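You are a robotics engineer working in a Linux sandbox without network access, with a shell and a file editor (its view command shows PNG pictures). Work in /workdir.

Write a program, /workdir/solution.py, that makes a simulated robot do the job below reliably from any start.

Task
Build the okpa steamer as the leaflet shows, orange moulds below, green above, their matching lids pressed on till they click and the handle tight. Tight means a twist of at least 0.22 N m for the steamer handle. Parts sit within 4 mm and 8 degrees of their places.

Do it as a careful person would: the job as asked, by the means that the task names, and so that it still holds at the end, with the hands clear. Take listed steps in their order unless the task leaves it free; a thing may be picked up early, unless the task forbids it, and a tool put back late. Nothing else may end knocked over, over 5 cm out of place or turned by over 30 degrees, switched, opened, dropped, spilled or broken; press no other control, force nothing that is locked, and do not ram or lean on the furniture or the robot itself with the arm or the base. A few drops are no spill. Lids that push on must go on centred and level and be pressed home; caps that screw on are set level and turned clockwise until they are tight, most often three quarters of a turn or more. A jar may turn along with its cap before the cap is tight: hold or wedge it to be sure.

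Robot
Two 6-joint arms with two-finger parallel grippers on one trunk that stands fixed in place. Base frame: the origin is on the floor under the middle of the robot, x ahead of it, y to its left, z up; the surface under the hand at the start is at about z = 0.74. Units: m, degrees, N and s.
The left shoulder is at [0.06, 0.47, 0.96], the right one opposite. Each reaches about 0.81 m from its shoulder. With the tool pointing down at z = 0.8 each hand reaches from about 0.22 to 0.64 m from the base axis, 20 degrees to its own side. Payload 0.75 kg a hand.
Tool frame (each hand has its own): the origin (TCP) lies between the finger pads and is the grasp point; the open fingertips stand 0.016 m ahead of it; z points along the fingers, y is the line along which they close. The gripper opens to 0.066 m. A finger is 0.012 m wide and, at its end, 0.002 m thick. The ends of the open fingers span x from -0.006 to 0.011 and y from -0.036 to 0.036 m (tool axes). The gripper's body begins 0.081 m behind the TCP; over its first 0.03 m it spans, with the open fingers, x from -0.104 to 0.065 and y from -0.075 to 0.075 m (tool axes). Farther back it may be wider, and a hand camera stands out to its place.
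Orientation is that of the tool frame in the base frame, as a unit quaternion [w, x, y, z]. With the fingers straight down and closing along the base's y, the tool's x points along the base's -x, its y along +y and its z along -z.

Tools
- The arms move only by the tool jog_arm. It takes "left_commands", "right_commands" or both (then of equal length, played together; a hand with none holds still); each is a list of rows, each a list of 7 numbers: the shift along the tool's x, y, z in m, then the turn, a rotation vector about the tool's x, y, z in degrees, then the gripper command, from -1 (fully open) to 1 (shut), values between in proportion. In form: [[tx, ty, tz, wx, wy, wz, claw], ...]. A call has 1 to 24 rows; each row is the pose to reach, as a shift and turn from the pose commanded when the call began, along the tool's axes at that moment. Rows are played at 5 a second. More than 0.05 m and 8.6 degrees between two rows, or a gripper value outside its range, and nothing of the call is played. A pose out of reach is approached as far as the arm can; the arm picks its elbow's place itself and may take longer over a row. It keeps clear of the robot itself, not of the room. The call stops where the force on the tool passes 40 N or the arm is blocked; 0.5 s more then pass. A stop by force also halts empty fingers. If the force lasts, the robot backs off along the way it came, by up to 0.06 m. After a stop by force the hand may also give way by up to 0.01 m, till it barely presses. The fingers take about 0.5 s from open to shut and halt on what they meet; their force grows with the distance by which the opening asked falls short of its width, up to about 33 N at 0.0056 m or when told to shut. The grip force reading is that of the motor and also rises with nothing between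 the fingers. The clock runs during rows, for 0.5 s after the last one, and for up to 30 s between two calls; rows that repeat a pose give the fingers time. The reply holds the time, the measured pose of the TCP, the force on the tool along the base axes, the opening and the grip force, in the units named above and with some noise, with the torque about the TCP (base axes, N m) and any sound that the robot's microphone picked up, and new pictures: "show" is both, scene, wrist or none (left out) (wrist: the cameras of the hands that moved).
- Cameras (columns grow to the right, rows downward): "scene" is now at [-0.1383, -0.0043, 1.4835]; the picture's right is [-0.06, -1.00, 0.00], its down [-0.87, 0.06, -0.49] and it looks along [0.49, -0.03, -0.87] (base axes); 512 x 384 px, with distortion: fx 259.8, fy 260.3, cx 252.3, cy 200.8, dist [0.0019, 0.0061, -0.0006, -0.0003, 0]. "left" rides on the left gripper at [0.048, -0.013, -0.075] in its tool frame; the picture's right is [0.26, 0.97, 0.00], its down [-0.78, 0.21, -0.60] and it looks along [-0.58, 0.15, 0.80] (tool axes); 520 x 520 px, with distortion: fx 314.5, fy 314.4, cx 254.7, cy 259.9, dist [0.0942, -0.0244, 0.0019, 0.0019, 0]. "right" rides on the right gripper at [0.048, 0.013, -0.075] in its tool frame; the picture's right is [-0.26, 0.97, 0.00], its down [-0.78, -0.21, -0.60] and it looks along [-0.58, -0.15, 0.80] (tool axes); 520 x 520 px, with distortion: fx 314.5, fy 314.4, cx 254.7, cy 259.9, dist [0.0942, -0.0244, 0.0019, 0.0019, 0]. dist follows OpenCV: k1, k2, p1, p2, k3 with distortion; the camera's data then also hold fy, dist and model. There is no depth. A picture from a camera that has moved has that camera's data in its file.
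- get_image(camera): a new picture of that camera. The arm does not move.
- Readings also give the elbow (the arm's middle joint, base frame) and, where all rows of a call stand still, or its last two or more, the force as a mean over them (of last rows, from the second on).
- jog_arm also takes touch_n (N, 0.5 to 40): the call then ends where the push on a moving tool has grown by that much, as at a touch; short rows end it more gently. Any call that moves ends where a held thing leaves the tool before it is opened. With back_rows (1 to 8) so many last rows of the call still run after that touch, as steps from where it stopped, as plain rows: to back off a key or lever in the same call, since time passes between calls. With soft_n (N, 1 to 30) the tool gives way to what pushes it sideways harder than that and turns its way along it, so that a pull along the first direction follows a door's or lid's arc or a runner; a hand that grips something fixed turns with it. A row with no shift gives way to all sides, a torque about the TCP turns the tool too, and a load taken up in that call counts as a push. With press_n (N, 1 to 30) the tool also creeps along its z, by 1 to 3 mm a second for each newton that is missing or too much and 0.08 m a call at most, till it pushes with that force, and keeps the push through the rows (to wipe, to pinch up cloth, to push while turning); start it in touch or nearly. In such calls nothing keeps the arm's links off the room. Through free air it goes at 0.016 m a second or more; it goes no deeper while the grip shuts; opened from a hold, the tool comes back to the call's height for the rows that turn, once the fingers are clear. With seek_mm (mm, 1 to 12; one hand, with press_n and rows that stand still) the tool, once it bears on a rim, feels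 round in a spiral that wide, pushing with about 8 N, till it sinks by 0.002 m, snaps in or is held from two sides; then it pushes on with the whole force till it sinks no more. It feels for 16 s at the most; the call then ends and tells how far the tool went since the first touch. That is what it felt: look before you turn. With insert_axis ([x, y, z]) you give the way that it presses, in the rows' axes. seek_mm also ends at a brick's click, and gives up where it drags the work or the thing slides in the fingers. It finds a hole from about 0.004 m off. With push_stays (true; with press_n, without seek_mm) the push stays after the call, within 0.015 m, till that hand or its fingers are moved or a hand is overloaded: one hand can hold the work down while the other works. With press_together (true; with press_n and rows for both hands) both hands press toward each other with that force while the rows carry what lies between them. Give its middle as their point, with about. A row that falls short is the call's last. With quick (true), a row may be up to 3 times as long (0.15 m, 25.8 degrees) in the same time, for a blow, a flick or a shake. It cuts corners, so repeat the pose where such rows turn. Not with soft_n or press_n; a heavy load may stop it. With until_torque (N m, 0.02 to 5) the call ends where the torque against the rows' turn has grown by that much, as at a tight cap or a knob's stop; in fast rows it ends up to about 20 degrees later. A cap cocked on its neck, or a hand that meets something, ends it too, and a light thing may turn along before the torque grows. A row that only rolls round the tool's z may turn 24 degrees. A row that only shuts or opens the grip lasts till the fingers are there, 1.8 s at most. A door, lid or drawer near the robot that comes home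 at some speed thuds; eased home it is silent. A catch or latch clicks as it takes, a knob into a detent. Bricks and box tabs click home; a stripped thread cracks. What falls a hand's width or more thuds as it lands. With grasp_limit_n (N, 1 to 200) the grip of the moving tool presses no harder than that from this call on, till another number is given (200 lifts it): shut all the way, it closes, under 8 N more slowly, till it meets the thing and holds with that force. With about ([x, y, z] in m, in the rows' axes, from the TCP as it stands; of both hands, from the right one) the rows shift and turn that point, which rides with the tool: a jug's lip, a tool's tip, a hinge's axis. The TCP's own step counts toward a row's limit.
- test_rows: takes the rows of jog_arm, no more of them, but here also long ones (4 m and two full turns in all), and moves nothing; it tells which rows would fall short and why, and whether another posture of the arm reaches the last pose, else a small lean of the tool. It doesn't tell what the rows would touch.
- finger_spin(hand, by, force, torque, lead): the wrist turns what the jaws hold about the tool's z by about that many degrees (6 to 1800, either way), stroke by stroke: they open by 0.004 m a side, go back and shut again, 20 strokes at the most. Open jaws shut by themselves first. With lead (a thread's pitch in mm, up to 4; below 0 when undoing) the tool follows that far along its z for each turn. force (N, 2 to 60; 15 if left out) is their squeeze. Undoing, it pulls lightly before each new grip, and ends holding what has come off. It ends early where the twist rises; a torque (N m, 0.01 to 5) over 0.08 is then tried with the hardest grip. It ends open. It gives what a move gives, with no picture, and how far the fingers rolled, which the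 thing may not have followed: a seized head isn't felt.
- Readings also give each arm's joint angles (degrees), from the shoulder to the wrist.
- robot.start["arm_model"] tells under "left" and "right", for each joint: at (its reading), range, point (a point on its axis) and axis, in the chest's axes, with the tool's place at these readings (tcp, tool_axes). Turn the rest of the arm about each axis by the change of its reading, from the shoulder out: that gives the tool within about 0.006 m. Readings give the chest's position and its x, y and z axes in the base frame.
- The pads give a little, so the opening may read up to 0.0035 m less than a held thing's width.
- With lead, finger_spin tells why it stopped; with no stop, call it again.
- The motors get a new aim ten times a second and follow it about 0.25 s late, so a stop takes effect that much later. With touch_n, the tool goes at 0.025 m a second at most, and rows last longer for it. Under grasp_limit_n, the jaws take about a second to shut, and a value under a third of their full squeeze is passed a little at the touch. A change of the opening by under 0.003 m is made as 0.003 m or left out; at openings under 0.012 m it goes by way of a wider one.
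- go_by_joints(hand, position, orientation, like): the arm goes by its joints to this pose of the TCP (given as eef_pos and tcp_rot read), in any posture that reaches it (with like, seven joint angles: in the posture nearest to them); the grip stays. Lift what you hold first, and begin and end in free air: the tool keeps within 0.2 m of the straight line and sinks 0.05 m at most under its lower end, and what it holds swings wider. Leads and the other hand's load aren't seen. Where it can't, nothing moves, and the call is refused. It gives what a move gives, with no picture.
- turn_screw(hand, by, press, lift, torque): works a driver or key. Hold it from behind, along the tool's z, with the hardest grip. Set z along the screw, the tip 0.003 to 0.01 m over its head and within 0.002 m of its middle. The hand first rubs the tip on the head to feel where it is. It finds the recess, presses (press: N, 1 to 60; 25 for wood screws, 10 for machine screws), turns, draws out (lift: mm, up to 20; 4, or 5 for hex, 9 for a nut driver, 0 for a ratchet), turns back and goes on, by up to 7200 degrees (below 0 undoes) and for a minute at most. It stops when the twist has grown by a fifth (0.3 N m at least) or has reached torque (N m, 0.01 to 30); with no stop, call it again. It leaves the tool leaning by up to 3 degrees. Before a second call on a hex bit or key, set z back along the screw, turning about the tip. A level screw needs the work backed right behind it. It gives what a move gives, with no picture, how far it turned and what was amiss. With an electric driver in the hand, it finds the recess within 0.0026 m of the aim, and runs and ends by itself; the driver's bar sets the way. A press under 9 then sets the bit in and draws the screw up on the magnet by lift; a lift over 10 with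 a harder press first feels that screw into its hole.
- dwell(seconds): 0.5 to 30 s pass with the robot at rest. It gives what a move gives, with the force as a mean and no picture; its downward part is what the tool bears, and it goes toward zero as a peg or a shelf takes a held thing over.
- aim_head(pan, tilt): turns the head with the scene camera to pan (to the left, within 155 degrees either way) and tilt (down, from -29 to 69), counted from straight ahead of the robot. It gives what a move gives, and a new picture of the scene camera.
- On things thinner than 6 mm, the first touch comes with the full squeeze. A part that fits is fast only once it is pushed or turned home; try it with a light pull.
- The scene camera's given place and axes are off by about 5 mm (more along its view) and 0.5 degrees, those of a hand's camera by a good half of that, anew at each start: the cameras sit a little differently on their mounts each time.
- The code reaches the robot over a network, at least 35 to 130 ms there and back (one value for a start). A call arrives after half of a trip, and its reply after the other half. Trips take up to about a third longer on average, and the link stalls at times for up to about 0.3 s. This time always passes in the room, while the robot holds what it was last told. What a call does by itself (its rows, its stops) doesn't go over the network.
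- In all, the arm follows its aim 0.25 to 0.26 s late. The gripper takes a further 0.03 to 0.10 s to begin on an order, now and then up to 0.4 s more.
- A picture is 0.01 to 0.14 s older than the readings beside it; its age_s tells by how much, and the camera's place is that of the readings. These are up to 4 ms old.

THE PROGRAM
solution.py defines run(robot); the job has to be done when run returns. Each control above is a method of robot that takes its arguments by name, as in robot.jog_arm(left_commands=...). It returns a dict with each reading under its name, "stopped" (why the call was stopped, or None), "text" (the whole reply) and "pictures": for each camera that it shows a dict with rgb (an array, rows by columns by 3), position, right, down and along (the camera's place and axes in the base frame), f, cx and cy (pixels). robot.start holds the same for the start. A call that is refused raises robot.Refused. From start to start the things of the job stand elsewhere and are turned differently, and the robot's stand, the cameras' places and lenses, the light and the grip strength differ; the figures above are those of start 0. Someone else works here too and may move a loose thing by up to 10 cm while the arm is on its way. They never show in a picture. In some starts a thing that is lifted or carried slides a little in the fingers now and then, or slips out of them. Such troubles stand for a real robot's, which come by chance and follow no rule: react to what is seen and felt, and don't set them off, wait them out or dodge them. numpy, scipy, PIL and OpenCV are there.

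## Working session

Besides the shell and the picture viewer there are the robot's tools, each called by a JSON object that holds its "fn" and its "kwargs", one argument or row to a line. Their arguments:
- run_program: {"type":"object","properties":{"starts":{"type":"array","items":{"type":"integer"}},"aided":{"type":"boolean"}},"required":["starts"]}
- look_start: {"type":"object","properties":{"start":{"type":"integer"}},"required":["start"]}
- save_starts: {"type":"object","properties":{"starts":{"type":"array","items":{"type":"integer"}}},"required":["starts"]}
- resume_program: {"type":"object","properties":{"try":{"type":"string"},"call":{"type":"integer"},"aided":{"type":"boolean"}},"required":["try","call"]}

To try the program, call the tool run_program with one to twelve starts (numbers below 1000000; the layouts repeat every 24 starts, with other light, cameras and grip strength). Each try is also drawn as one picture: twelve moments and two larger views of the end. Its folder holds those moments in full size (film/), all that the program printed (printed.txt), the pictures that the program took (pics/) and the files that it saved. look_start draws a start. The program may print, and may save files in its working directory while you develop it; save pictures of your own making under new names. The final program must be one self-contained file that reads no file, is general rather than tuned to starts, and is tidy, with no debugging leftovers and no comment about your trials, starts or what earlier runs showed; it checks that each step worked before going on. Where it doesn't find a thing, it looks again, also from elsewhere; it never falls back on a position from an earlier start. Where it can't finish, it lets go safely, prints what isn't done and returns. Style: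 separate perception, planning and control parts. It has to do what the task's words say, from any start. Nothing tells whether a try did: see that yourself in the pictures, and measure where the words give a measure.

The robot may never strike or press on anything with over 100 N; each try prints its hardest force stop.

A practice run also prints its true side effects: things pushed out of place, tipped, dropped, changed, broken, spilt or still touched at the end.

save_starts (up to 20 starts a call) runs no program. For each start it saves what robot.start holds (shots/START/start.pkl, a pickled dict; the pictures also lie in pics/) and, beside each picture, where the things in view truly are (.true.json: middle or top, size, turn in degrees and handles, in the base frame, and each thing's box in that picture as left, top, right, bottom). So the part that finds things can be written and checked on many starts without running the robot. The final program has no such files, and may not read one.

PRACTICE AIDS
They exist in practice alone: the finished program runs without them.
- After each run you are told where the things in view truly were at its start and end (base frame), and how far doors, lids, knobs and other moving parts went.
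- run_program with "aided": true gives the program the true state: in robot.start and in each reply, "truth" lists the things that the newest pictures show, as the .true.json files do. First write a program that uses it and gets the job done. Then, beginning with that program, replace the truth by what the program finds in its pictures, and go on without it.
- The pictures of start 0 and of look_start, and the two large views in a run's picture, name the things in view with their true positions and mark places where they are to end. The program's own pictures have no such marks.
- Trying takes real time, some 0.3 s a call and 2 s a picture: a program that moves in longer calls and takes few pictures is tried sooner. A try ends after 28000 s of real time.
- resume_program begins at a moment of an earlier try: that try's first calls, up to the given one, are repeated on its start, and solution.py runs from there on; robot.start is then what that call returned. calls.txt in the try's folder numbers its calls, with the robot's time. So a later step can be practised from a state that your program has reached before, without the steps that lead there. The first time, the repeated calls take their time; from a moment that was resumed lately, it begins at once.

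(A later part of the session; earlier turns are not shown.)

```bash
cd /workdir; cat src/50_transfer.py; cat src/60_control.py
```

```text
# ---- Grips and transfers -----------------------------------------------------------------------------

class Hold:
    """Where on its axis a shape is gripped, its width there, and how far the hand may lean from the axis."""

    def __init__(self, height, width, most, weight):
        self.height, self.width, self.weight = height * MM, width * MM, weight
        self.leans = np.array([a for a in (0, 15, 25, 35, 40, 45, 50, 55, 60, 70, 80, 90, 135, -25, -45, -60, -90)
                               if abs(a) <= most]) * DEG
        self.opening = min(self.width + 0.022, FULL_OPENING)
        self.release = min(self.width + 0.014, FULL_OPENING)

    def fits(self, width):
        return -0.005 < width - self.width < 0.003

    def tool(self, lean, spin):
        R = leaning(spin, lean)
        return pose(R, UP * self.height - R @ PAD)


HOLDS = {FOOT: Hold(22, 26, 60, 4.0), TIER: Hold(16, 26, 55, 1.5), MOULD: Hold(37, 54.1, 135, 0.3),
         LID: Hold(19.8, 17.5, 50, 0.1), SPACER: Hold(37, 22, 90, 0.4), HANDLE: Hold(57.5, 35, 90, 0.4)}
SPINS = np.arange(24) * 15 * DEG
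RELAY_COST = 7.0


class Seat:
    """Where a part belongs: over a point of the part that bears it, or on the table.

    The part is lined up within the play, goes straight down from the entry height, and is pressed home
    with the push.
    """

    def __init__(self, bearer, offset, entry, play, push, like=None):
        self.bearer, self.offset, self.entry, self.play, self.push = bearer, offset, entry, play, push
        self.like, self.part = like, None

    @property
    def T(self):
        if self.bearer is None:
            return self.offset
        R = rot_between(UP, self.bearer.T[:3, 2]) @ rot_z(yaw_of(self.like.T if self.like else self.offset))
        return pose(R, (self.bearer.T @ self.offset)[:3, 3])


def levelled(shape, T):
    """The pose of a lying part, spun about its axis so that its y is level."""
    if tilt_of(T) < 45 * DEG or tilt_of(T) > 135 * DEG:
        return T
    return T @ pose(rot_z(np.arctan2(T[2, 1], T[2, 0])))


def stance_cost(mounting, room, T, lift):
    """How ill a pose of the tool suits gripping or releasing, with the ways up and back from it."""
    if T[2, 2] > -0.3 or abs(T[2, 1]) > 0.5 or mounting.joints(T) is None:
        return np.inf
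    ways = (T, backed(T, 0.06), raised(T, lift))
    cost = max(strain(mounting.joints(way)) for way in ways)
    if cost > 8:
        return np.inf
    clear = min(room.clearance(way) for way in ways + (backed(T, 0.025), raised(T, lift / 2)))
    return cost + (max(0.009 - clear, 0) / 0.004) ** 2 if clear > -0.002 else np.inf


def stances(world, side, part, T, opening, lift):
    """The cost of holding a part at T, for each lean and spin of the hand."""
    hold, T = HOLDS[part.shape], levelled(part.shape, T)
    room = Room(world, side, opening, [part], floor=min(lowest(part.shape, T), TABLE + BOARD))
    return np.array([[stance_cost(world.mountings[side], room, T @ hold.tool(lean, spin), lift) for spin in SPINS]
                     for lean in hold.leans])


def pick_stances(world, side, part):
    return stances(world, side, part, part.T, HOLDS[part.shape].opening, 0.04)


def put_stances(world, side, part, seat):
    return stances(world, side, part, seat.T, HOLDS[part.shape].release, seat.entry + 0.02)


def linked(shape, picks, puts):
    """The cost of each grip for a carry: the hand may spin between as far as the part looks the same."""
    period = 8 if len(shape.holes) else 1
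    puts = np.tile(puts.reshape(len(puts), -1, period).min(axis=1), len(SPINS) // period)
    return picks + puts + 0.6 * HOLDS[shape].leans[:, None] ** 2


def plan_grip(world, side, part, seat):
    """The best pose of the tool, in the part's frame, for taking it to a seat; None if there is none."""
    hold = HOLDS[part.shape]
    costs = linked(part.shape, pick_stances(world, side, part), put_stances(world, side, part, seat))
    i, j = np.unravel_index(costs.argmin(), costs.shape)
    if np.isinf(costs[i, j]):
        return None
    return inverse(part.T) @ levelled(part.shape, part.T) @ hold.tool(hold.leans[i], SPINS[j])


def plan_spin(world, part, seat):
    """How a held part is best spun about its axis in its seat; None if the hand cannot bring it there."""
    room = Room(world, part.holder.side, HOLDS[part.shape].release, floor=TABLE)
    spins = np.arange(0, 360, 120 if len(part.shape.holes) else 5) * DEG
    costs = [stance_cost(part.holder, room, seat.T @ pose(rot_z(spin)) @ inverse(part.local), seat.entry + 0.02)
             for spin in spins]
    return spins[np.argmin(costs)] if np.isfinite(min(costs)) else None


def plan_next(world, parts, seats):
    """Match parts to seats.  Gives the part to go first, its seat, and the arm that can take it there.

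    A part that lies astray on the steamer goes before the others.
    """
    parts = [part for part in parts if norm((part.middle - world.foot.middle)[:2]) < FOOT.radius] or parts
    picks = {(part, side): pick_stances(world, side, part) for part in parts for side in SIDES}
    puts = {(seat, side): put_stances(world, side, parts[0], seat) for seat in seats for side in SIDES}
    best = {(part, seat): min((linked(part.shape, picks[part, side], puts[seat, side]).min(), side) for side in SIDES)
            for part in parts for seat in seats}
    count = min(len(parts), len(seats))
    matches = [list(zip(some, order)) for some in itertools.combinations(parts, count)
               for order in itertools.permutations(seats, count)]
    match = min(matches, key=lambda pairs: sum(min(best[pair][0], RELAY_COST + 3) for pair in pairs))
    part, seat = min(match, key=lambda pair: best[pair][0])
    return (part, seat, *best[part, seat])


def table_stops(world, part, bare):
    """Free places on the table, well within the reach of both arms: (cost, seat), the best first."""
    shape, spots = part.shape, []
    for x, y in itertools.product(np.arange(TABLE_EDGE + shape.size, 0.61, 0.02), np.arange(-0.5, 0.51, 0.02)):
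        spot = pose(p=(x, y, TABLE))
        free = min(gap(shape, spot, other.shape, other.T) - other.shape.radius
                   for other in world.lying_about() if other is not part) - max(shape.radius, shape.height / 2)
        if free > 0.012:
            far = max(norm((spot[:3, 3] - SHOULDER[side])[:2]) for side in SIDES)
            spots.append((far + 2 * max(0.05 - free, 0) + 0.25 * (not bare(spot[:3, 3], shape.size)), spot))
    chosen = []
    for cost, spot in sorted(spots, key=lambda option: option[0]):
        if all(norm((spot - other)[:3, 3]) > 0.07 for _, other in chosen):
            chosen.append((cost, spot))
    rests = resting_poses(shape)[::2 if shape is TIER else 1]
    return [[(5 * cost, Seat(None, spot @ rest, 0.012, 5 * MM, 1.0)) for rest in rests] for cost, spot in chosen]


def plan_relay(world, part, seat, bare):
    """A stop on the table from which a part can go on to its seat: (cost, arm to bring it there, stop)."""
    shape, options = part.shape, [(np.inf, None, None)]
    picks = {side: pick_stances(world, side, part) for side in SIDES}
    puts = {side: put_stances(world, side, part, seat) for side in SIDES}
    for cost, stop in itertools.chain(*table_stops(world, part, bare)[:6]):
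        there = {side: stances(world, side, part, stop.T, HOLDS[shape].opening, 0.04) for side in SIDES}
        onward = min(linked(shape, there[side], puts[side]).min() for side in SIDES)
        options += [(linked(shape, picks[side], there[side]).min() + onward + cost, side, stop) for side in SIDES]
    return min(options, key=lambda option: option[0])


def plan_stop(world, part, bare):
    """A place on the table where a held part can be put down; None if there is none."""
    stops = (stop for _, stop in itertools.chain(*table_stops(world, part, bare)))
    return next((stop for stop in stops if plan_spin(world, part, stop) is not None), None)


def hole_seats(tier):
    return [Seat(tier, pose(p=(x, y, PLATE - BEAD)), BEAD, 1.5 * MM, 2.0) for x, y in TIER.holes]


def way_up(world, part):
    """How far a part has to go straight up to be free; from the post, that is over its tip."""
    threaded = part.shape is not FOOT and gap(part.shape, part.T, FOOT, world.foot.T) < 0.008
    return max(0.035, (TABLE + FOOT.height + 0.01 - part.T[2, 3]) * threaded)


def plan_tier_yaw(world, mould):
    """The yaw of the tiers at which the arms, and above all the one near this mould, get at the holes best."""
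    near = min(SIDES, key=lambda side: norm(mould.middle - SHOULDER[side]))

    def cost(angle):
        seat = Seat(world.foot, pose(p=rot_z(angle - yaw_of(world.foot.T)) @ [HOLE_CIRCLE, 0, 0.012]), BEAD, 0, 0)
        return min(min(put_stances(world, side, mould, seat).min() + 2 * (side != near) for side in SIDES), 30)

    yaws = np.arange(0, 120, 20) * DEG
    return yaws[np.argmin([sum(cost(yaw + k * 120 * DEG) for k in range(3)) for yaw in yaws])]


def plan_stroke(world, side, handle):
    """The longest clockwise stroke that a hand can give the handle: (cost, lean, first spin, last spin)."""
    hold, mounting = HOLDS[HANDLE], world.mountings[side]
    room = Room(world, side, hold.release, [handle])
    spins = bearing(side, handle.middle) + np.arange(90, -91, -5) * DEG
    options = [(np.inf, 0, 0, 0)]
    for lean in np.arange(0, 66, 5) * DEG:
        tools = [pose(p=handle.T[:3, 3]) @ hold.tool(lean, spin) for spin in spins]
        fine = [stance_cost(mounting, room, T, 0.01) < 2 for T in tools]
        for good, group in itertools.groupby(range(len(spins)), fine.__getitem__):
            group = list(group)
            if good and len(group) > 4:
                options.append((1 / (spins[group[0]] - spins[group[-1]]) + lean, lean, *spins[[group[0], group[-1]]]))
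    return min(options)


def tier_seat(foot, yaw=0.0, like=None):
    height = COLLAR + (TIER.height + SPACER.height) * (like is not None)
    return Seat(foot, pose(rot_z(yaw), UP * height), FOOT.height - height, 0.8 * MM, 2, like)


def spacer_seat(foot):
    height = COLLAR + TIER.height
    return Seat(foot, pose(p=UP * height), FOOT.height - height, 0.8 * MM, 2)


def handle_seat(foot):
    """Where the handle rests before it is turned: on the start of the thread."""
    height = COLLAR + 2 * TIER.height + SPACER.height + THREAD
    return Seat(foot, pose(p=UP * height), FOOT.height - height, 0.5 * MM, 4)


def lid_seat(mould):
    return Seat(mould, pose(p=UP * (MOULD.height - PLUG)), PLUG, 1.2 * MM, 31)

# ======================================================================================================
# Control
# ======================================================================================================

class Setback(Exception):
    """A step did not work out, and has to be looked at and tried again."""


class BadGrip(Setback):
    """A part cannot be put in its seat the way it is held."""


class SteamerMoved(Setback):
    """The steamer does not show where it should."""


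class Servo:
    """How far the soft joints of an arm rest from their aims, through sag, friction and loads."""

    STIFFNESS = np.array([100, 240, 230, 52, 120, 10.0])

    def __init__(self, side):
        self.side = side

    def give(self, q, force):
        """How far the joints give way while the pads exert this force."""
        return jacobian(self.side, q, carry(forward(self.side, q)[0], PAD))[:3].T @ force / self.STIFFNESS

    def slack(self, q):
        """The sag of each joint, and the half width of the band in which friction holds it."""
        T, axes, _ = forward(self.side, q)
        fore = np.sin(q[1] + q[2])
        both = fore + np.sin(q[1] + UPPER_BEND)
        along, across = np.cross(T[:3, 2], -UP) @ axes.T, np.cross(T[:3, 0], -UP) @ axes.T
        sag = np.array([0, 0.75 * both, 0.53 * fore, 0, 0, -0.55 * across[5]]) + along * [0, 0.19, 0.06, 0.57, 0.41, 0]
        return sag * DEG, np.array([0.28, max(0.52 * both - 0.09, 0.15), 0.41 + 0.1 * fore, 0.14, 0.14, 0.35]) * DEG

    def aim(self, q, heading=0, weight=0):
        """The aim at which the joints come to q, moving the way of heading and bearing a weight."""
        sag, band = self.slack(q)
        return q - sag + heading * band + self.give(q, UP * weight)


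class Arm:
    """One arm with its gripper."""

    STILL = np.array([0.05, 0.07, 0.08, 0.2, 0.15, 0.4]) * DEG

    def __init__(self, robot, world, side):
        self.robot, self.world, self.side = robot, world, side
        self.mounting, self.servo = world.mountings[side], Servo(side)
        self.other = world.mountings[opposite(side)]
        self.heading, self.trim, self.opening = np.zeros(6), np.zeros(6), FULL_OPENING
        self.aimed, self.aim_known = self.servo.aim(self.q), False
        self.reply, self.clicked = None, False

    @property
    def q(self):
        return self.mounting.q

    @property
    def tool(self):
        return self.mounting.now

    @property
    def part(self):
        return next((part for part in self.world.parts if part.holder is self.mounting), None)

    @property
    def claw(self):
        return float(np.clip(1 - 2 * self.opening / FULL_OPENING, -1, 1))

    def room(self, other_hand=()):
        return Room(self.world, self.side, max(self.mounting.width, self.opening), load=self.part,
                    other_hand=[self.other.now, *other_hand])

    def swing(self, q):
        """Let the robot take the arm to a posture by itself; after that its aim is known exactly."""
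        aim = self.servo.aim(q)
        T = forward(self.side, aim)[0]
        x, y, z, w = Rotation.from_matrix(T[:3, :3]).as_quat()
        like = np.insert(aim * JOINT_SIGNS[self.side] / DEG, 2, 0)
        self.world.read(self.robot.go_by_joints(hand=self.side, position=T[:3, 3].tolist(),
                                                orientation=[w, x, y, z], like=like.tolist()))
        self.aimed, self.aim_known, self.heading = aim, True, np.zeros(6)

    def within_rows(self, start, end):
        """Aims up to the end that are at most a row apart."""
        d = difference(forward(self.side, end)[0], forward(self.side, start)[0])
        if norm(d[:3]) < 0.047 and norm(d[3:]) < 8 * DEG:
            return [end]
        return self.within_rows(start, (start + end) / 2) + self.within_rows((start + end) / 2, end)

    def send(self, aims, **options):
        """Play aims as rows.  Tells whether all of them were played."""
        steps = [step for a, b in zip([self.aimed] + aims, aims) for step in self.within_rows(a, b)]
        while steps:
            back, rows = inverse(forward(self.side, self.aimed)[0]), []
            for aim in steps[:24]:
                T = back @ forward(self.side, aim)[0]
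                turn = rotvec(T[:3, :3]) / DEG
                if rows and norm(turn - rows[-1][3:6]) > 8.5:
                    break
                rows.append([*T[:3, 3].tolist(), *turn.tolist(), self.claw])
            reply = self.robot.jog_arm(**{self.side + "_commands": rows}, **options, show="none")
            self.world.read(reply)
            self.aimed, steps = steps[len(rows) - 1], steps[len(rows):]
            self.reply = reply
            self.clicked |= any(sound in reply["text"] for sound in ("click", "snap"))
            if reply["stopped"]:
                say('STOPPED',self.side,extra(reply))
                self.aimed, self.aim_known = self.servo.aim(self.q), False
                return False
        return True

    def follow(self, legs, rest=0, press=0, **options):
        """Move along legs of joint angles, ahead of sag and friction, and pressing down with a force."""
        aims, before = [], self.q
        weight = (HOLDS[self.part.shape].weight if self.part else 0) - press
        for leg in legs:
            moving = np.abs(np.array(leg) - before).max(axis=0) > self.STILL
            self.heading = self.heading * moving
            for k, q in enumerate(leg):
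                step = q - before
                turns = moving & (np.abs(step) > 0.005 * DEG) & (np.sign(step) != self.heading)
                self.heading = np.where(turns, np.sign(step), self.heading)
                if k == 0 and turns[:3].any():
                    aims.append(self.servo.aim(before, 0.7 * self.heading, weight) + self.trim)
                aims.append(self.servo.aim(q, self.heading, weight) + self.trim)
                before = q
        if not self.send(aims + aims[-1:] * rest, **options):
            raise Setback("the arm was stopped")
        return before - self.q

    def route(self, q):
        if q is None:
            raise Setback("the hand cannot reach where it should go")
        return route(self.mounting, self.room(), self.q, q)

    def travel(self, q):
        """Go through free air.  An arm that ends far from where it should has lost track of its aim."""
        self.trim = np.zeros(6)
        if np.abs(self.follow(self.route(q)[1])).max() > 2 * DEG or not self.aim_known:
            say('resync',self.side,(self.q-q)/DEG)
            self.swing(q)

    def line(self, T, step=0.008, rest=0):
        path = straight_path(self.mounting, self.tool, T, step)
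        if path is None:
            raise Setback("the hand cannot go straight to where it should")
        return self.follow([path], rest)

    def leave(self, T):
        """Go straight up or back to T; as far as the reach calls for it, the way bends toward the shoulder."""
        inward = unit((SHOULDER[self.side] - T[:3, 3]) * [1, 1, 0])
        ends = (nudge(T, inward * pull) for pull in (0, 0.005, 0.01, 0.02, 0.035))
        self.line(next((end for end in ends if straight_path(self.mounting, self.tool, end, 0.008)), T))

    def settle(self, T, across, upright=1.5 * MM, point=PAD, tries=5):
        """Correct the joints till a point of the tool is where it would be at T."""
        for _ in range(tries):
            off = carry(T, point) - carry(self.tool, point)
            if norm(off[:2]) < across and abs(off[2]) < upright and norm(difference(T, self.tool)[3:]) < DEG:
                return
            self.trim = self.trim + np.clip(0.3 * self.line(T, 0.004, rest=1), -0.15 * DEG, 0.15 * DEG)
            note('settle',self.side,difference(self.tool,T),self.trim.copy())  # dev

    def push(self, force):
        """Add a downward push of the pads to the present aim."""
        change = self.servo.give(self.q, -UP * force)
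        if not self.send([self.aimed + change * share for share in (0.4, 0.7, 1)]):
            raise Setback("the arm was stopped")

    def relax(self):
        """Stay in place without pushing."""
        self.heading, self.trim = np.zeros(6), np.zeros(6)
        self.send(list(np.linspace(self.aimed, self.servo.aim(self.q), 4)[1:]))

    def set_opening(self, opening):
        self.opening = opening
        self.send([self.aimed] * 2)
```

```bash
cd /workdir; cat src/70_skills.py
```

```text
# ---- Looking and fetching ----------------------------------------------------------------------------

# Poses of the left tool (x, y, z, yaw and lean in degrees); the right one's are their mirror images.
HOME = (0.30, 0.46, 1.02, -10, 10)
SURVEY = [(0.40, 0.55, 1.00, -15, -30), (0.55, 0.45, 1.00, -90, -30), (0.45, 0.35, 1.00, -60, -30),
          (0.45, 0.40, 1.00, 15, -30), (0.40, 0.15, 0.97, -15, -20), (0.40, 0.15, 0.97, -45, -20),
          (0.30, 0.15, 1.00, -90, -30)]


def posture(side, x, y, z, yaw, lean):
    sign = 1 if side == "left" else -1
    return backward(side, pose(leaning(sign * yaw * DEG, lean * DEG), (x, sign * y, z)))


class Hands:
    """What the two arms do together: keep out of each other's way, look about and pick parts up."""

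    def __init__(self, robot):
        self.robot, self.world = robot, World()
        self.world.read(robot.start)
        self.arms = {side: Arm(robot, self.world, side) for side in SIDES}
        for side, mounting in self.world.mountings.items():
            mounting.camera, _ = measure_mount(side, robot.start)

    def partner(self, arm):
        return self.arms[arm.other.side]

    def nearest(self, point):
        return self.arms[min(SIDES, key=lambda side: norm(point - SHOULDER[side]))]

    def go_home(self, arm):
        home = posture(arm.side, *HOME)
        if np.abs(home - arm.q).max() > 3 * DEG:
            arm.travel(home)

    def move(self, arm, q, further=()):
        """Take an arm to a posture, once the other is out of the way of that and of further tool poses."""
        apart = Room(self.world, arm.side, FULL_OPENING, self.world.parts, floor=0, other_hand=[arm.other.now])
        ways = [arm.mounting.tool(step) for leg in arm.route(q)[1] for step in leg[::2]]
        if min(apart.clearance(T) for T in [*ways, arm.mounting.tool(q), *further]) < 0.012:
            self.go_home(self.partner(arm))
        arm.travel(q)

    def shots(self, arms):
        rows = {arm.side + "_commands": [[0, 0, 0, 0, 0, 0, arm.claw]] for arm in arms}
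        reply = self.robot.jog_arm(**rows, show="wrist")
        self.world.read(reply)
        pictures = dict(reply["pictures"])
        for arm in arms:
            if arm.side not in pictures:
                pictures.update(self.robot.get_image(camera=arm.side)["pictures"])
        return [Shot(self.world, arm.side, pictures[arm.side]) for arm in arms]

    def look(self, arms, parts):
        """Take new pictures.  Tells of each part that should show whether any of them shows it."""
        shown = {}
        for shot in self.shots(arms):
            for part, seen in self.world.observe(shot, list(dict.fromkeys(parts))).items():
                shown[part] = seen or shown.get(part, False)
        say('  look',[a.side[0] for a in arms],[(p.kind,int(b)) for p,b in shown.items() if not b],len(shown))
        note('look',{p.index[0]:(p.kind,p.T) for p in self.world.known()},{s:(m.offsets,m.base,m.camera,m.frame) for s,m in self.world.mountings.items()},[p.index[0] for p in parts])
        note('state',dump_state(self))
        return shown

    def scene(self):
        for arm in self.arms.values():
            self.go_home(arm)
        return self.robot.aim_head(pan=0, tilt=52)["pictures"]["scene"]

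    def views(self, arm, point, distance, turns):
        """Pictures of a point from several sides."""
        shots = []
        for turn in np.array(turns) * DEG * (1 if arm.side == "left" else -1):
            q = viewpoint(arm.mounting, arm.room(), point, distance, bearing(arm.side, point) + turn, 15 * DEG)
            shots += self.view_from(arm, q) if q is not None else []
        return shots

    def view_from(self, arm, q):
        self.move(arm, q)
        shots = self.shots([arm])
        self.world.observe(shots[0], self.world.lying_about())
        return shots

    def watch(self, arm, working):
        """Post a hand where it sees the steamer, clear of these poses of the working hand."""
        point = self.world.foot.T[:3, 3] + 0.09 * UP
        q = viewpoint(arm.mounting, arm.room(working), point, 0.35, bearing(arm.side, point), 42 * DEG)
        if q is None:
            self.go_home(arm)
        elif np.abs(q - arm.q).max() > 4 * DEG:
            arm.travel(q)

    def survey(self):
        """Pictures of the whole table from both hands."""
        self.world.spot(self.scene(), ("foot", "tier", "handle"))
        shots = []
        for arm in self.arms.values():
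            for view in SURVEY:
                shots += self.view_from(arm, posture(arm.side, *view))
            if self.world.foot.known:
                shots += self.views(arm, self.world.foot.T[:3, 3] + 0.04 * UP, 0.32, (-30, 30))
            self.go_home(arm)
        return shots

    def find_again(self, part):
        """Search round the place where a part was last."""
        point = part.middle * [1, 1, 0] + UP * TABLE
        self.world.forget(part)
        if part.shape in (TIER, HANDLE):
            self.world.spot(self.scene(), [part.kind])
        if not part.known:
            shots = self.views(self.nearest(point), point, 0.3, (-35, 0, 35))
            for fallen in (False, True):
                self.world.search(shots, [part.kind], fallen)
        say('find_again',part.kind,[np.round(p.T[:3,3],3).tolist() if p.known else None for p in self.world.parts if p.kind==part.kind],'was',point)

    def find_steamer(self):
        """Search for the steamer, which is not where it was."""
        point = self.world.foot.T[:3, 3] + 0.04 * UP
        for arm in sorted(self.arms.values(), key=lambda arm: arm.part is not None):
            if self.world.follow_steamer(self.views(arm, point, 0.38, (-25, 25))):
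                return
        raise Setback("the steamer cannot be found")

    def approach(self, arm, part, seat):
        """Bring the open hand close to a part and look at it.  Gives the tool's pose for the grip."""
        arm.opening = HOLDS[part.shape].opening
        for _ in range(4):
            grip, before = plan_grip(self.world, arm.side, part, seat), part.T
            if grip is None:
                raise Setback(f"the {part.kind} cannot be gripped")
            target = part.T @ grip
            self.move(arm, arm.mounting.joints(backed(target, 0.06)), [target, raised(target, 0.05)])
            near = [other for other in self.world.lying_about() if norm(other.middle - part.middle) < 0.15]
            self.world.loosen([part], spread(np.array([2, 2, 1]) * MM, 2 * DEG))
            if not self.look([arm], near).get(part):
                self.find_again(part)
                raise Setback(f"the {part.kind} is not where it was")
            change = difference(spun_like(part.shape, part.T, before), before)
            say('approach',part.kind,arm.side,'lean %.0f'%(np.arccos(-grip[2,2])/DEG),'moved',mm(change))
            if norm(change[:3]) < 0.008 and norm(change[3:]) < 8 * DEG:
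                return nudge(before, change[:3], change[3:]) @ grip
        raise Setback(f"the {part.kind} does not keep still")

    def pick(self, arm, part, seat):
        hold, target = HOLDS[part.shape], self.approach(arm, part, seat)
        arm.line(backed(target, 0.012), rest=1)
        arm.line(target, 0.004, rest=1)
        arm.settle(target, 1.5 * MM, tries=2)
        say('pick err',mm(difference(arm.tool,target)))
        arm.set_opening(0)
        say('width',arm.mounting.width)
        if not hold.fits(arm.mounting.width):
            raise Setback(f"the {part.kind} is not in the grip")
        self.world.take(part, arm.mounting, hold.height)
        g0=part.local  # dev
        arm.leave(raised(arm.tool, way_up(self.world, part)))
        shown = self.look([arm], [part])
        say('grip change',mm(difference(part.local,g0)),shown.get(part))

    def back_off(self, arm):
        """After a setback: take stock of what the hand holds, and get it into free air."""
        part = arm.part
        if part and not HOLDS[part.shape].fits(arm.mounting.width):
            self.world.let_go(part)
        if arm.part:
            arm.leave(raised(arm.tool, way_up(self.world, part)))
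        elif arm.opening < FULL_OPENING or not arm.aim_known:
            arm.set_opening(min(max(arm.mounting.width + 0.014, 0.03), FULL_OPENING))
            arm.leave(backed(arm.tool, 0.05))
            arm.opening = FULL_OPENING
        if not arm.aim_known:
            arm.swing(arm.q)
        if part and not part.holder:
            self.find_again(part)


# ---- Putting in place --------------------------------------------------------------------------------

class Delivery:
    """A held part on its way into a seat.  The other hand's camera watches."""

    DIPS = 10

    def __init__(self, hands, arm, seat):
        self.hands, self.world, self.arm, self.seat = hands, hands.world, arm, seat
        self.part, self.hold = arm.part, HOLDS[arm.part.shape]
        self.watcher = hands.partner(arm) if seat.bearer else None
        self.narrow = seat.bearer and self.part.shape is not LID
        self.spin, arm.clicked = 0, False

    def tool_at(self, height, aside=(0, 0)):
        return nudge(self.seat.T, np.r_[aside, height]) @ pose(rot_z(self.spin)) @ inverse(self.part.local)

    def miss(self):
        return difference(spun_like(self.part.shape, self.part.T, self.seat.T), self.seat.T)

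    def look(self):
        """Tells whether the part shows."""
        steamer = self.world.built()
        shown = self.hands.look([arm for arm in (self.watcher, self.arm) if arm], steamer + [self.part])
        if self.watcher and not any(shown.get(part) for part in steamer):
            raise SteamerMoved
        return shown.get(self.part, False)

    def approach(self):
        """Come over the seat, higher than the post till the steamer has been seen."""
        self.spin = plan_spin(self.world, self.part, self.seat)
        if self.spin is None:
            raise BadGrip(f"the {self.part.kind} cannot be brought to its seat")
        joints, low = self.arm.mounting.joints, self.seat.entry + 0.015
        if self.watcher:
            high = max(low, TABLE + FOOT.height + 0.015 - self.seat.T[2, 3])
            self.hands.move(self.arm, next((q for q in (joints(self.tool_at(h)) for h in (high, low))
                                            if q is not None), None))
            self.hands.watch(self.watcher, [self.tool_at(height) for height in (0, 0.06, 0.12, 0.18)]
                             + [backed(self.tool_at(0), 0.07)])
            self.look()
            say('hover',mm(self.miss()))
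        if norm(self.miss()[:3] - UP * low) > 0.01:
            self.hands.move(self.arm, joints(self.tool_at(low)))

    def line_up(self):
        """Bring the part just over its entry, till the pictures agree that it is there."""
        for _ in range(4):
            self.arm.settle(self.tool_at(self.seat.entry + 0.004), self.seat.play, 2 * MM, self.part.local[:3, 3])
            a=mm(self.miss())  # dev
            self.look()
            say('entry',a,mm(self.miss()))
            if norm(self.miss()[:2]) < 1.2 * self.seat.play:
                return

    def dip(self, aside):
        """Go a little way past the entry.  Tells whether the part went in."""
        self.arm.line(self.tool_at(self.seat.entry - 0.002, aside), 0.002)
        a=mm(self.miss())  # dev
        self.arm.push(3)
        say('dip',np.round(np.array(aside)/MM,1),a[:3],mm(self.miss())[:3])
        return self.miss()[2] < self.seat.entry - 0.0035

    def feel_in(self):
        """Try the spots round the expected one, always the likeliest, till the part goes in."""
        spots = np.array(list(itertools.product(np.arange(-12, 13) * 0.8 * self.seat.play, repeat=2)))

        def near(spot):
            return np.exp(-(np.linalg.norm(spots - spot, axis=-1) / (2.2 * self.seat.play)) ** 2)

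        chance, aside = np.exp(-0.5 * (spots ** 2).sum(axis=1) / (3 * self.seat.play) ** 2), np.zeros(2)
        for _ in range(self.DIPS):
            if self.dip(aside):
                return True
            chance *= 1 - 0.7 * near(self.miss()[:2])
            aside = spots[(near(spots[:, None]) @ chance).argmax()]
            self.arm.line(self.tool_at(self.seat.entry + 0.006, aside), 0.004)
            self.arm.settle(self.tool_at(self.seat.entry + 0.003, aside), 2 * self.seat.play, 2 * MM,
                            self.part.local[:3, 3], tries=2)
        return False

    def enter(self):
        self.approach()
        for _ in range(3):
            self.line_up()
            if not self.narrow or self.feel_in():
                return
        raise BadGrip(f"the {self.part.kind} does not go into its seat")

    def lower(self):
        self.arm.line(self.tool_at(0), 0.005 if self.seat.entry > 0.025 else 0.002, rest=1)
        say('down',mm(self.miss()))

    def press(self):
        """Push the part home; a lid till it clicks."""
        pushed = 0
        while pushed < self.seat.push and not self.arm.clicked:
            step = min(self.seat.push - pushed, 8 if pushed < 16 else 3)
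            self.arm.push(step)
            pushed += step
            say('pushed',pushed,mm(self.miss()),self.arm.reply[self.arm.side+'_ft_force'],self.arm.mounting.width,extra(self.arm.reply))
        self.arm.relax()
        if self.part.shape is LID and self.seat.bearer and not self.arm.clicked:
            raise Setback(f"the {self.part.kind} does not click")

    def release(self):
        self.arm.set_opening(self.hold.release)
        self.world.let_go(self.part)
        self.world.loosen([self.part], spread(1.5 * MM, 2 * DEG))
        self.world.unsettle()
        self.arm.leave(backed(self.arm.tool, 0.06))
        self.arm.opening = FULL_OPENING

    def seated(self):
        miss = self.miss()
        in_line = not self.seat.like or abs(miss[5]) < 2.5 * DEG
        return in_line and norm(miss[:2]) < 4 * MM and abs(miss[2]) < 3.5 * MM and norm(miss[3:5]) < 6 * DEG

    def carry_out(self):
        self.enter()
        self.lower()
        self.press()
        self.release()
        shown = self.look()
        say('released',mm(self.miss()),shown)
        if self.seat.bearer:
            if not (self.arm.clicked or self.seated()):
                raise Setback(f"the {self.part.kind} does not sit right")
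            self.world.build_in(self.part, self.seat.bearer, self.seat.T, 0.6 * self.seat.play)
            self.seat.part = self.part


# ---- Screwing the handle down ------------------------------------------------------------------------

class Tightening:
    """A hand turns the handle clockwise, stroke by stroke, till it feels it tight."""

    TIGHT = 0.31  # N m: what the task asks for, and a margin for the error of the reading
    MOST_TURNS = 10

    def __init__(self, hands, handle):
        self.hands, self.world, self.handle, self.hold = hands, hands.world, handle, HOLDS[HANDLE]
        cost, self.lean, first, last, side = min((*plan_stroke(self.world, side, handle), side) for side in SIDES)
        say('stroke',side,self.lean/DEG,(first-last)/DEG)
        if np.isinf(cost):
            raise Setback("the handle cannot be reached")
        self.arm, self.watcher = hands.arms[side], hands.arms[opposite(side)]
        self.spins = np.linspace(first, last, int((first - last) / (13 * DEG)) + 2)

    def tool_at(self, spin):
        return pose(p=self.handle.T[:3, 3]) @ self.hold.tool(self.lean, spin)

    def turn(self, start, end, press=0):
        spins = np.linspace(start, end, int(abs(end - start) / (4 * DEG)) + 2)[1:]
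        path = [self.arm.mounting.joints(self.tool_at(spin)) for spin in spins]
        if any(q is None for q in path):
            raise Setback("the hand cannot turn round the handle")
        self.arm.follow([path], press=press)

    def stroke(self, press):
        """Turn in steps, and give after each the torque that is read against the turn."""
        for start, end in zip(self.spins, self.spins[1:]):
            self.turn(start, end, press)
            yield self.arm.reply[self.arm.side + "_ft_torque"][2]

    def look(self):
        self.world.loosen(self.world.with_load(self.world.foot), spread(np.array([2, 2, 0]) * MM, UP * DEG))
        self.world.loosen([self.handle], spread(np.array([0.3, 0.3, 0.5]) * MM, 0.5 * DEG))
        if not self.hands.look([self.watcher, self.arm], self.world.built()).get(self.handle):
            raise SteamerMoved

    def reach(self):
        """Put the open jaws round the knob."""
        tools = [self.tool_at(spin) for spin in self.spins[::2]]
        self.arm.opening = self.hold.opening
        self.hands.move(self.arm, self.arm.mounting.joints(backed(tools[0], 0.06)), tools)
        self.hands.watch(self.watcher, tools)
        self.look()
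        self.arm.line(self.tool_at(self.spins[0]), 0.004, rest=1)

    def work(self, friction, press):
        """One stroke with the knob in the grip.  Gives the twists that it met, each a mean of two readings."""
        self.arm.settle(self.tool_at(self.spins[0]), 1.2 * MM, tries=2)
        self.arm.set_opening(0)
        if not self.hold.fits(self.arm.mounting.width):
            raise Setback("the handle is not in the grip")
        twists, before = [], 0
        for spin, reading, idle in zip(self.spins[1:], self.stroke(press), friction):
            twists.append((before + reading - idle) / 2)
            before = reading - idle
            if twists[-1] > self.TIGHT:
                break
        self.arm.relax()
        self.arm.set_opening(self.hold.opening)
        self.look()
        self.turn(spin, self.spins[0])
        return twists

    def gap(self):
        return self.handle.T[2, 3] - max(part.T[2, 3] for part in self.world.built() if part.shape is TIER) \
            - TIER.height

    def carry_out(self):
        """An empty stroke shows the arm's own friction.  A steamer that turns along is pressed down harder."""
        self.reach()
        friction, press = list(self.stroke(0)), 3
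        say('friction',friction)
        self.turn(self.spins[-1], self.spins[0])
        for _ in range(int(self.MOST_TURNS * 2 * np.pi / (self.spins[0] - self.spins[-1]))):
            twists = self.work(friction, press)
            say('twists',np.round(np.array(twists)*100).astype(int),'gap %.1f'%(self.gap()/MM),press)
            if twists[-1] > self.TIGHT:
                self.arm.leave(backed(self.arm.tool, 0.06))
                if self.gap() > 0.003:
                    raise Setback("the handle is stuck above the tier")
                return
            if np.median(twists) > 0.12:
                press = min(press + 5, 18)
        raise Unfinished("the handle does not get tight")
```

```bash
cd /workdir; cat src/80_job.py; cat devwrap.py; cat lib.py; cat ed.py
```

```text
# ======================================================================================================
# The job
# ======================================================================================================

class Unfinished(Exception):
    """The job cannot be completed."""


class Job:
    """The leaflet's steps, each tried till it has been seen to work."""

    TRIES = 7

    def __init__(self, robot):
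        self.hands = Hands(robot)
        self.world, self.arms = self.hands.world, self.hands.arms
        self.failures, self.seat = (Setback, robot.Refused), None

    def prepare(self):
        """Find the parts.  Gives the lower tier's seat."""
        for side, arm in self.arms.items():
            arm.swing(posture(side, *HOME))
        self.world.search(self.hands.survey(), [kind for kind in KINDS if kind != "handle"])
        say('missing',[p.kind for p in self.world.parts if not p.known])
        foot, mould = self.loose("foot")[0], self.loose("orange mould")[0]
        foot.built = True
        return tier_seat(foot, plan_tier_yaw(self.world, mould))

    def loose(self, kind):
        """The parts of a kind that are still to be built in.  If none is known, the table is searched."""
        for _ in range(3):
            parts = [part for part in self.world.lying_about() if part.kind == kind and not part.built]
            if parts:
                return parts
            say('new survey for',kind)
            shots = self.hands.survey()
            for fallen in (False, True):
                self.world.search(shots, [kind], fallen)
        raise Unfinished(f"no {kind} can be found")

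    def carrier(self):
        return next((arm for arm in self.arms.values() if arm.part), None)

    def fetch(self, kind, seats):
        """Get a part into a hand that can take it to one of the seats, if need be by way of the table."""
        part, seat, cost, side = plan_next(self.world, self.loose(kind), seats)
        say('=====',kind,side,round(cost,1))
        if cost > RELAY_COST:
            relay_cost, relay_side, stop = plan_relay(self.world, part, seat, Tabletop(self.hands.scene()).bare)
            say('relay',relay_cost,relay_side,stop and stop.T[:3,3])
            if relay_cost < cost + 4:
                self.hands.pick(self.arms[relay_side], part, stop)
                Delivery(self.hands, self.arms[relay_side], stop).carry_out()
                part, seat, cost, side = plan_next(self.world, [part], seats)
                say('===== then',kind,side,round(cost,1))
        self.hands.pick(self.arms[side], part, seat)
        return seat

    def put_down(self, arm):
        stop = plan_stop(self.world, arm.part, Tabletop(self.hands.scene()).bare)
        if stop is None:
            raise Setback(f"there is no place to put the {arm.part.kind} down")
        Delivery(self.hands, arm, stop).carry_out()

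    def recover(self, trouble):
        for arm in self.arms.values():
            self.hands.back_off(arm)
        if isinstance(trouble, SteamerMoved):
            self.hands.find_steamer()
        if isinstance(trouble, BadGrip) and self.carrier():
            self.put_down(self.carrier())

    def persist(self, step):
        """Carry out a step; after each setback, put things in order and try again."""
        trouble = None
        for _ in range(self.TRIES):
            try:
                if trouble:
                    self.recover(trouble)
                return step()
            except self.failures as failure:
                say('SETBACK',repr(failure))
                trouble = failure
        raise Unfinished(trouble)

    def install(self, kind, seats):
        """Fill the seats with parts of a kind.  Gives these parts."""
        def fill_one():
            if not self.carrier():
                self.seat = self.fetch(kind, [seat for seat in seats if not seat.part])
            Delivery(self.hands, self.carrier(), self.seat).carry_out()

        while not all(seat.part for seat in seats):
            self.persist(fill_one)
        return [seat.part for seat in seats]

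    def fill(self, tier, colour):
        moulds = self.install(colour + " mould", hole_seats(tier))
        self.install(colour + " lid", [lid_seat(mould) for mould in moulds])

    def build(self):
        foot = self.world.foot
        lower, = self.install("tier", [self.persist(self.prepare)])
        self.fill(lower, "orange")
        self.install("spacer", [spacer_seat(foot)])
        upper, = self.install("tier", [tier_seat(foot, like=lower)])
        self.fill(upper, "green")
        handle, = self.install("handle", [handle_seat(foot)])
        self.persist(lambda: Tightening(self.hands, handle).carry_out())

    def clear_hands(self):
        """Put down what is held, and take both hands away from the work."""
        for arm in self.arms.values():
            self.hands.back_off(arm)
            if arm.part:
                self.put_down(arm)
        for arm in self.arms.values():
            self.hands.go_home(arm)


def run(robot):
    job = Job(robot)
    try:
        job.build()
        print("The steamer is built and its handle is tight.")
    except Unfinished as reason:
        left = [part.kind for part in job.world.parts if not part.built]
        print(f"Stopped because {reason}.  Not built in: {', '.join(left) or 'nothing'}.  The handle is not tight.")
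    try:
        job.persist(job.clear_hands)
    except Unfinished as reason:
        print(f"The hands could not be cleared: {reason}.")

# ---- development only: log every call ----
import pickle as _pk, time as _tm, traceback as _tb
class _Log:
    def __init__(s, robot):
        s._r=robot; s.Refused=robot.Refused; s.start=robot.start; s.log=[('start',{},s._slim(robot.start))]; s.notes=[]
    def _slim(s,r):
        if not isinstance(r,dict): return r
        r=dict(r)
        if r.get('pictures'): r['pictures']={k:{a:b for a,b in p.items() if a!='rgb'} for k,p in r['pictures'].items()}
        return r
    def __getattr__(s,name):
        f=getattr(s._r,name)
        def call(**kw):
            try: r=f(**kw)
            except s.Refused as e:
                s.log.append((name,kw,'refused: '+str(e))); raise
            s.log.append((name,kw,s._slim(r))); return r
        return call
_L=None
def note(*a):
    if a[0]!='cand': _L.notes.append((len(_L.log)-1,)+a)
def say(*a):
    with open('say.txt','a') as f: print('#%d'%(len(_L.log)-1),*a,file=f)
_main=globals().get('experiment') or run
def run(robot):
    global _L
    np.set_printoptions(precision=2,suppress=True,linewidth=200)
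    _L=_Log(robot);t=_tm.time();c=_tm.process_time()
    try: _main(_L)
    except Exception as e: say(_tb.format_exc()[-1500:]);print('EXC',repr(e))
    finally:
        _pk.dump((_L.log,_L.notes),open('log.pkl','wb'));print('calls',len(_L.log),'real %.0f cpu %.0f'%(_tm.time()-t,_tm.process_time()-c),'MB',__import__('resource').getrusage(0).ru_maxrss//1024)
def mm(d): return np.round(np.r_[d[:3]/MM,d[3:]/DEG],1)
def extra(r):
    keys=('time_s','left','right','chest','head')
    return [l for l in r['text'].split('\n') if l and not l.startswith(keys)]+([r['stopped']] if r['stopped'] else [])
def dump_state(h):
    w=h.world
    return dict(P=w.P.astype(np.float32),parts=[(p.local,p.holder and p.holder.side,p.confirmed,p.built) for p in w.parts],bearers=[p.bearer and w.parts.index(p.bearer) for p in w.parts],
        mounts={s:(m.offsets,m.base,m.camera,m.frame) for s,m in w.mountings.items()},
        arms={s:(a.heading.copy(),a.trim.copy(),a.opening,a.aimed.copy(),a.aim_known) for s,a in h.arms.items()})
def load_state(h,st):
    w=h.world;P=st['P'].astype(float);w.P=(P+P.T)/2+np.eye(len(P))*1e-11
    for p,(T,s,c,b) in zip(w.parts,st['parts']): p.local,p.holder,p.confirmed,p.built=T,s and w.mountings[s],c,b
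    for p,b in zip(w.parts,st.get('bearers',[])): p.bearer=None if b is None else w.parts[b]
    for s,m in w.mountings.items(): m.offsets,m.base,m.camera,m.frame=st['mounts'][s]
    for s,a in h.arms.items(): a.heading,a.trim,a.opening,a.aimed,a.aim_known=st['arms'][s]
def resumed(robot):
    import base64,zlib
    job=Job(robot);load_state(job.hands,_pk.loads(zlib.decompress(base64.b64decode(STATE))));return job
"""dev: load src/*.py as one namespace"""
import glob,pickle,json,time,sys
for _f in sorted(glob.glob('/workdir/src/[0-9]*.py')): exec(compile(open(_f).read(),_f,'exec'))
from dev import sheet,loadpic
def note(*a): pass
def say(*a): pass
np.set_printoptions(precision=2,suppress=True,linewidth=220)
def draw(view,items,im=None,k=1,gamma=.7,mask=True):
    if im is None:
        im=(255*np.clip(view.rgb/255.,0,1)**gamma).astype(np.uint8)
        if mask: im[view.free==0]=im[view.free==0]*[.8,.8,1]+[0,0,0]
        if mask: im[cv2.morphologyEx(view.free,cv2.MORPH_GRADIENT,np.ones((2,2)))>0]=(0,200,255)
        im=cv2.resize(im,None,fx=k,fy=k,interpolation=cv2.INTER_CUBIC)
    for shape,T,*col in items:
        X,u,n,o,_=view.outline(shape,T,(),4/k+1)
        for v in (u+.5)*k-.5: cv2.circle(im,(int(v[0]*16),int(v[1]*16)),14,col[0] if col else (255,0,255),-1,cv2.LINE_AA,4)
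    return im
KN={'steamer foot':'foot','steamer tier':'tier','spacer tube':'spacer'}
def truth_parts(T):
    out=[]
    for t in T:
        k=KN.get(t['name'],t['name'])
        if k in KINDS: out.append((k,pose(rot_z((t['yaw']+90)*DEG),np.array(t['centre'])-KINDS[k][0].middle),t['tilt']))
    return out
def given_camera(p):
    U,_,V=np.linalg.svd(np.c_[p['right'],p['down'],p['along']]);return pose(U@V,p['position'])
import os
def loadrun(d):
    d=glob.glob(f'/workdir/runs/{d}*')[0] if not os.path.isdir(d) else d
    log,notes=pickle.load(open(d+'/log.pkl','rb'))
    files={c:sorted(glob.glob(f'{d}/pics/*_{c}.png'),key=lambda f:int(os.path.basename(f).split('_')[0])) for c in('left','right','scene')}
    for name,kw,r in log:
        if isinstance(r,dict):
            for c,p in (r.get('pictures') or {}).items():
                p['file']=files[c].pop(0) if files[c] else None
    if any(files.values()): print('loadrun: left over',{c:len(f) for c,f in files.items()})
    return log,notes
def full(r):
    for p in (r.get('pictures') or {}).values():
        if 'rgb' not in p: p['rgb']=cv2.imread(p['file'])[:,:,::-1].copy()
    return r
class Fake:
    """kinematic stand-in: old pictures, perfect joints"""
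    class Refused(Exception): pass
    def __init__(s,start,scene):
        s.start=start;s.scene=scene;s.T={h:forward(h,read_joints(h,start))[0] for h in SIDES};s.n=0;s.q={h:read_joints(h,start) for h in SIDES}
    def play(s,h,T):
        c=backward(h,T);sag,band=Servo(h).slack(s.q[h]);s.q[h]=np.clip(s.q[h],c+sag-band,c+sag+band)
    def rep(s,pics={}):
        r=dict(s.start);r['pictures']=pics
        for h in SIDES:
            s.play(h,s.T[h]);q=s.q[h];T=forward(h,q)[0];x,y,z,w=Rotation.from_matrix(T[:3,:3]).as_quat()
            r[h+'_eef_pos']=T[:3,3];r[h+'_tcp_rot']=[w,x,y,z];q=q/DEG*([-1,1,1,-1,1,-1] if h=='left' else 1);r[h+'_joint angles']=np.insert(q,2,0)
        return r
    def go_by_joints(s,hand,position,orientation,like=None):
        w,x,y,z=orientation;s.T[hand]=pose(Rotation.from_quat([x,y,z,w]).as_matrix(),position);return s.rep()
    def aim_head(s,**k): return s.rep({'scene':s.scene})
    def jog_arm(s,show='none',**k):
        for h in SIDES:
            if h+'_commands' in k:
                for r in np.array(k[h+'_commands']): s.play(h,s.T[h]@pose(rot(r[3:6]*DEG),r[:3]))
                r=np.array(k[h+'_commands'][-1]);s.T[h]=s.T[h]@pose(rot(r[3:6]*DEG),r[:3]);s.n+=len(k[h+'_commands'])
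        return s.rep(s.start['pictures'] if show!='none' else {})
def all_truth(log):
    for name,kw,r in log:
        if isinstance(r,dict) and r.get('truth') and name=='aim_head': return truth_parts(r['truth'])
def commands(log):
    """per call: commanded pose of each arm (dead reckoning)"""
    C={s:None for s in SIDES};out=[]
    for n,k,r in log:
        if isinstance(r,dict):
            if n=='go_by_joints':
                w,x,y,z=k['orientation'];C[k['hand']]=pose(Rotation.from_quat([x,y,z,w]).as_matrix(),k['position'])
            if n=='jog_arm':
                for s in SIDES:
                    if s+'_commands' in k and C[s] is not None:
                        row=np.array(k[s+'_commands'][-1]);C[s]=C[s]@pose(rot(row[3:6]*DEG),row[:3])
                        if r['stopped']: C[s]=None
        out.append(dict(C))
    return out
def world_at(log,notes,i):
    """world as noted after the look at call i, and that look's shots"""
    n=[n for n in notes if n[0]<=i and n[1]=='look'][-1];w=World()
    for p in w.parts:
        if p.index[0] in n[2]: w.put(p,n[2][p.index[0]][1],spread(.0015,2*DEG));p.confirmed=True
    for s,m in w.mountings.items(): m.offsets,m.base,m.camera,m.frame=n[3][s]
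    w.P[:36,:36]*=.002
    r=full(log[i][2]);w.read(r)
    return w,[Shot(w,s,p) for s,p in r['pictures'].items() if s!='scene'],[p for p in w.parts if p.index[0] in n[4]]
def show(run,idx,out='tmp/a.png',cols=4,scale=1,every=False):
    log,notes=loadrun(run);ims=[]
    for i in idx:
        w,shots,parts=world_at(log,notes,i)
        for sh in shots:
            im=draw(sh,[],mask=True)
            for p in (w.known() if every else parts):
                T=inverse(sh.camera)@p.T
                if T[2,3]<.01: continue
                X,u,n,o,_=sh.outline(p.shape,T,w.in_the_way(sh.camera,p),6)
                for v in u: cv2.circle(im,(int(v[0]*16),int(v[1]*16)),14,(255,0,255),-1,cv2.LINE_AA,4)
            cv2.putText(im,'%d %s'%(i,sh.mounting.side),(4,20),0,.7,(255,0,0),2);ims.append(im)
    sheet(ims,min(cols,len(ims)),out,scale)
def state_at(log,notes,i):
    """full world as after the last look at or before call i"""
    n=[n for n in notes if n[0]<=i and n[1]=='state'][-1];st=n[2];w=World();w.P=st['P'].astype(float)+np.eye(len(w.P))*1e-11
    for p,(T,s,c,b),be in zip(w.parts,st['parts'],st['bearers']): p.local,p.holder,p.confirmed,p.built,p.bearer=T,s and w.mountings[s],c,b,None if be is None else w.parts[be]
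    for s,m in w.mountings.items(): m.offsets,m.base,m.camera,m.frame=st['mounts'][s]
    w.read(log[n[0]][2]);return w
def sub(f,a,b,n=1):
    f=f if '.' in f else __import__('glob').glob('/workdir/src/%s*.py'%f)[0]
    s=open(f).read(); assert s.count(a)>=1,(f,a); open(f,'w').write(s.replace(a,b) if n==0 else s.replace(a,b,n))
def between(f,a,b,new):
    f=f if '.' in f else __import__('glob').glob('/workdir/src/%s*.py'%f)[0]
    s=open(f).read(); i=s.index(a); j=s.index(b,i+1) if b else len(s); open(f,'w').write(s[:i]+new+s[j:])
```

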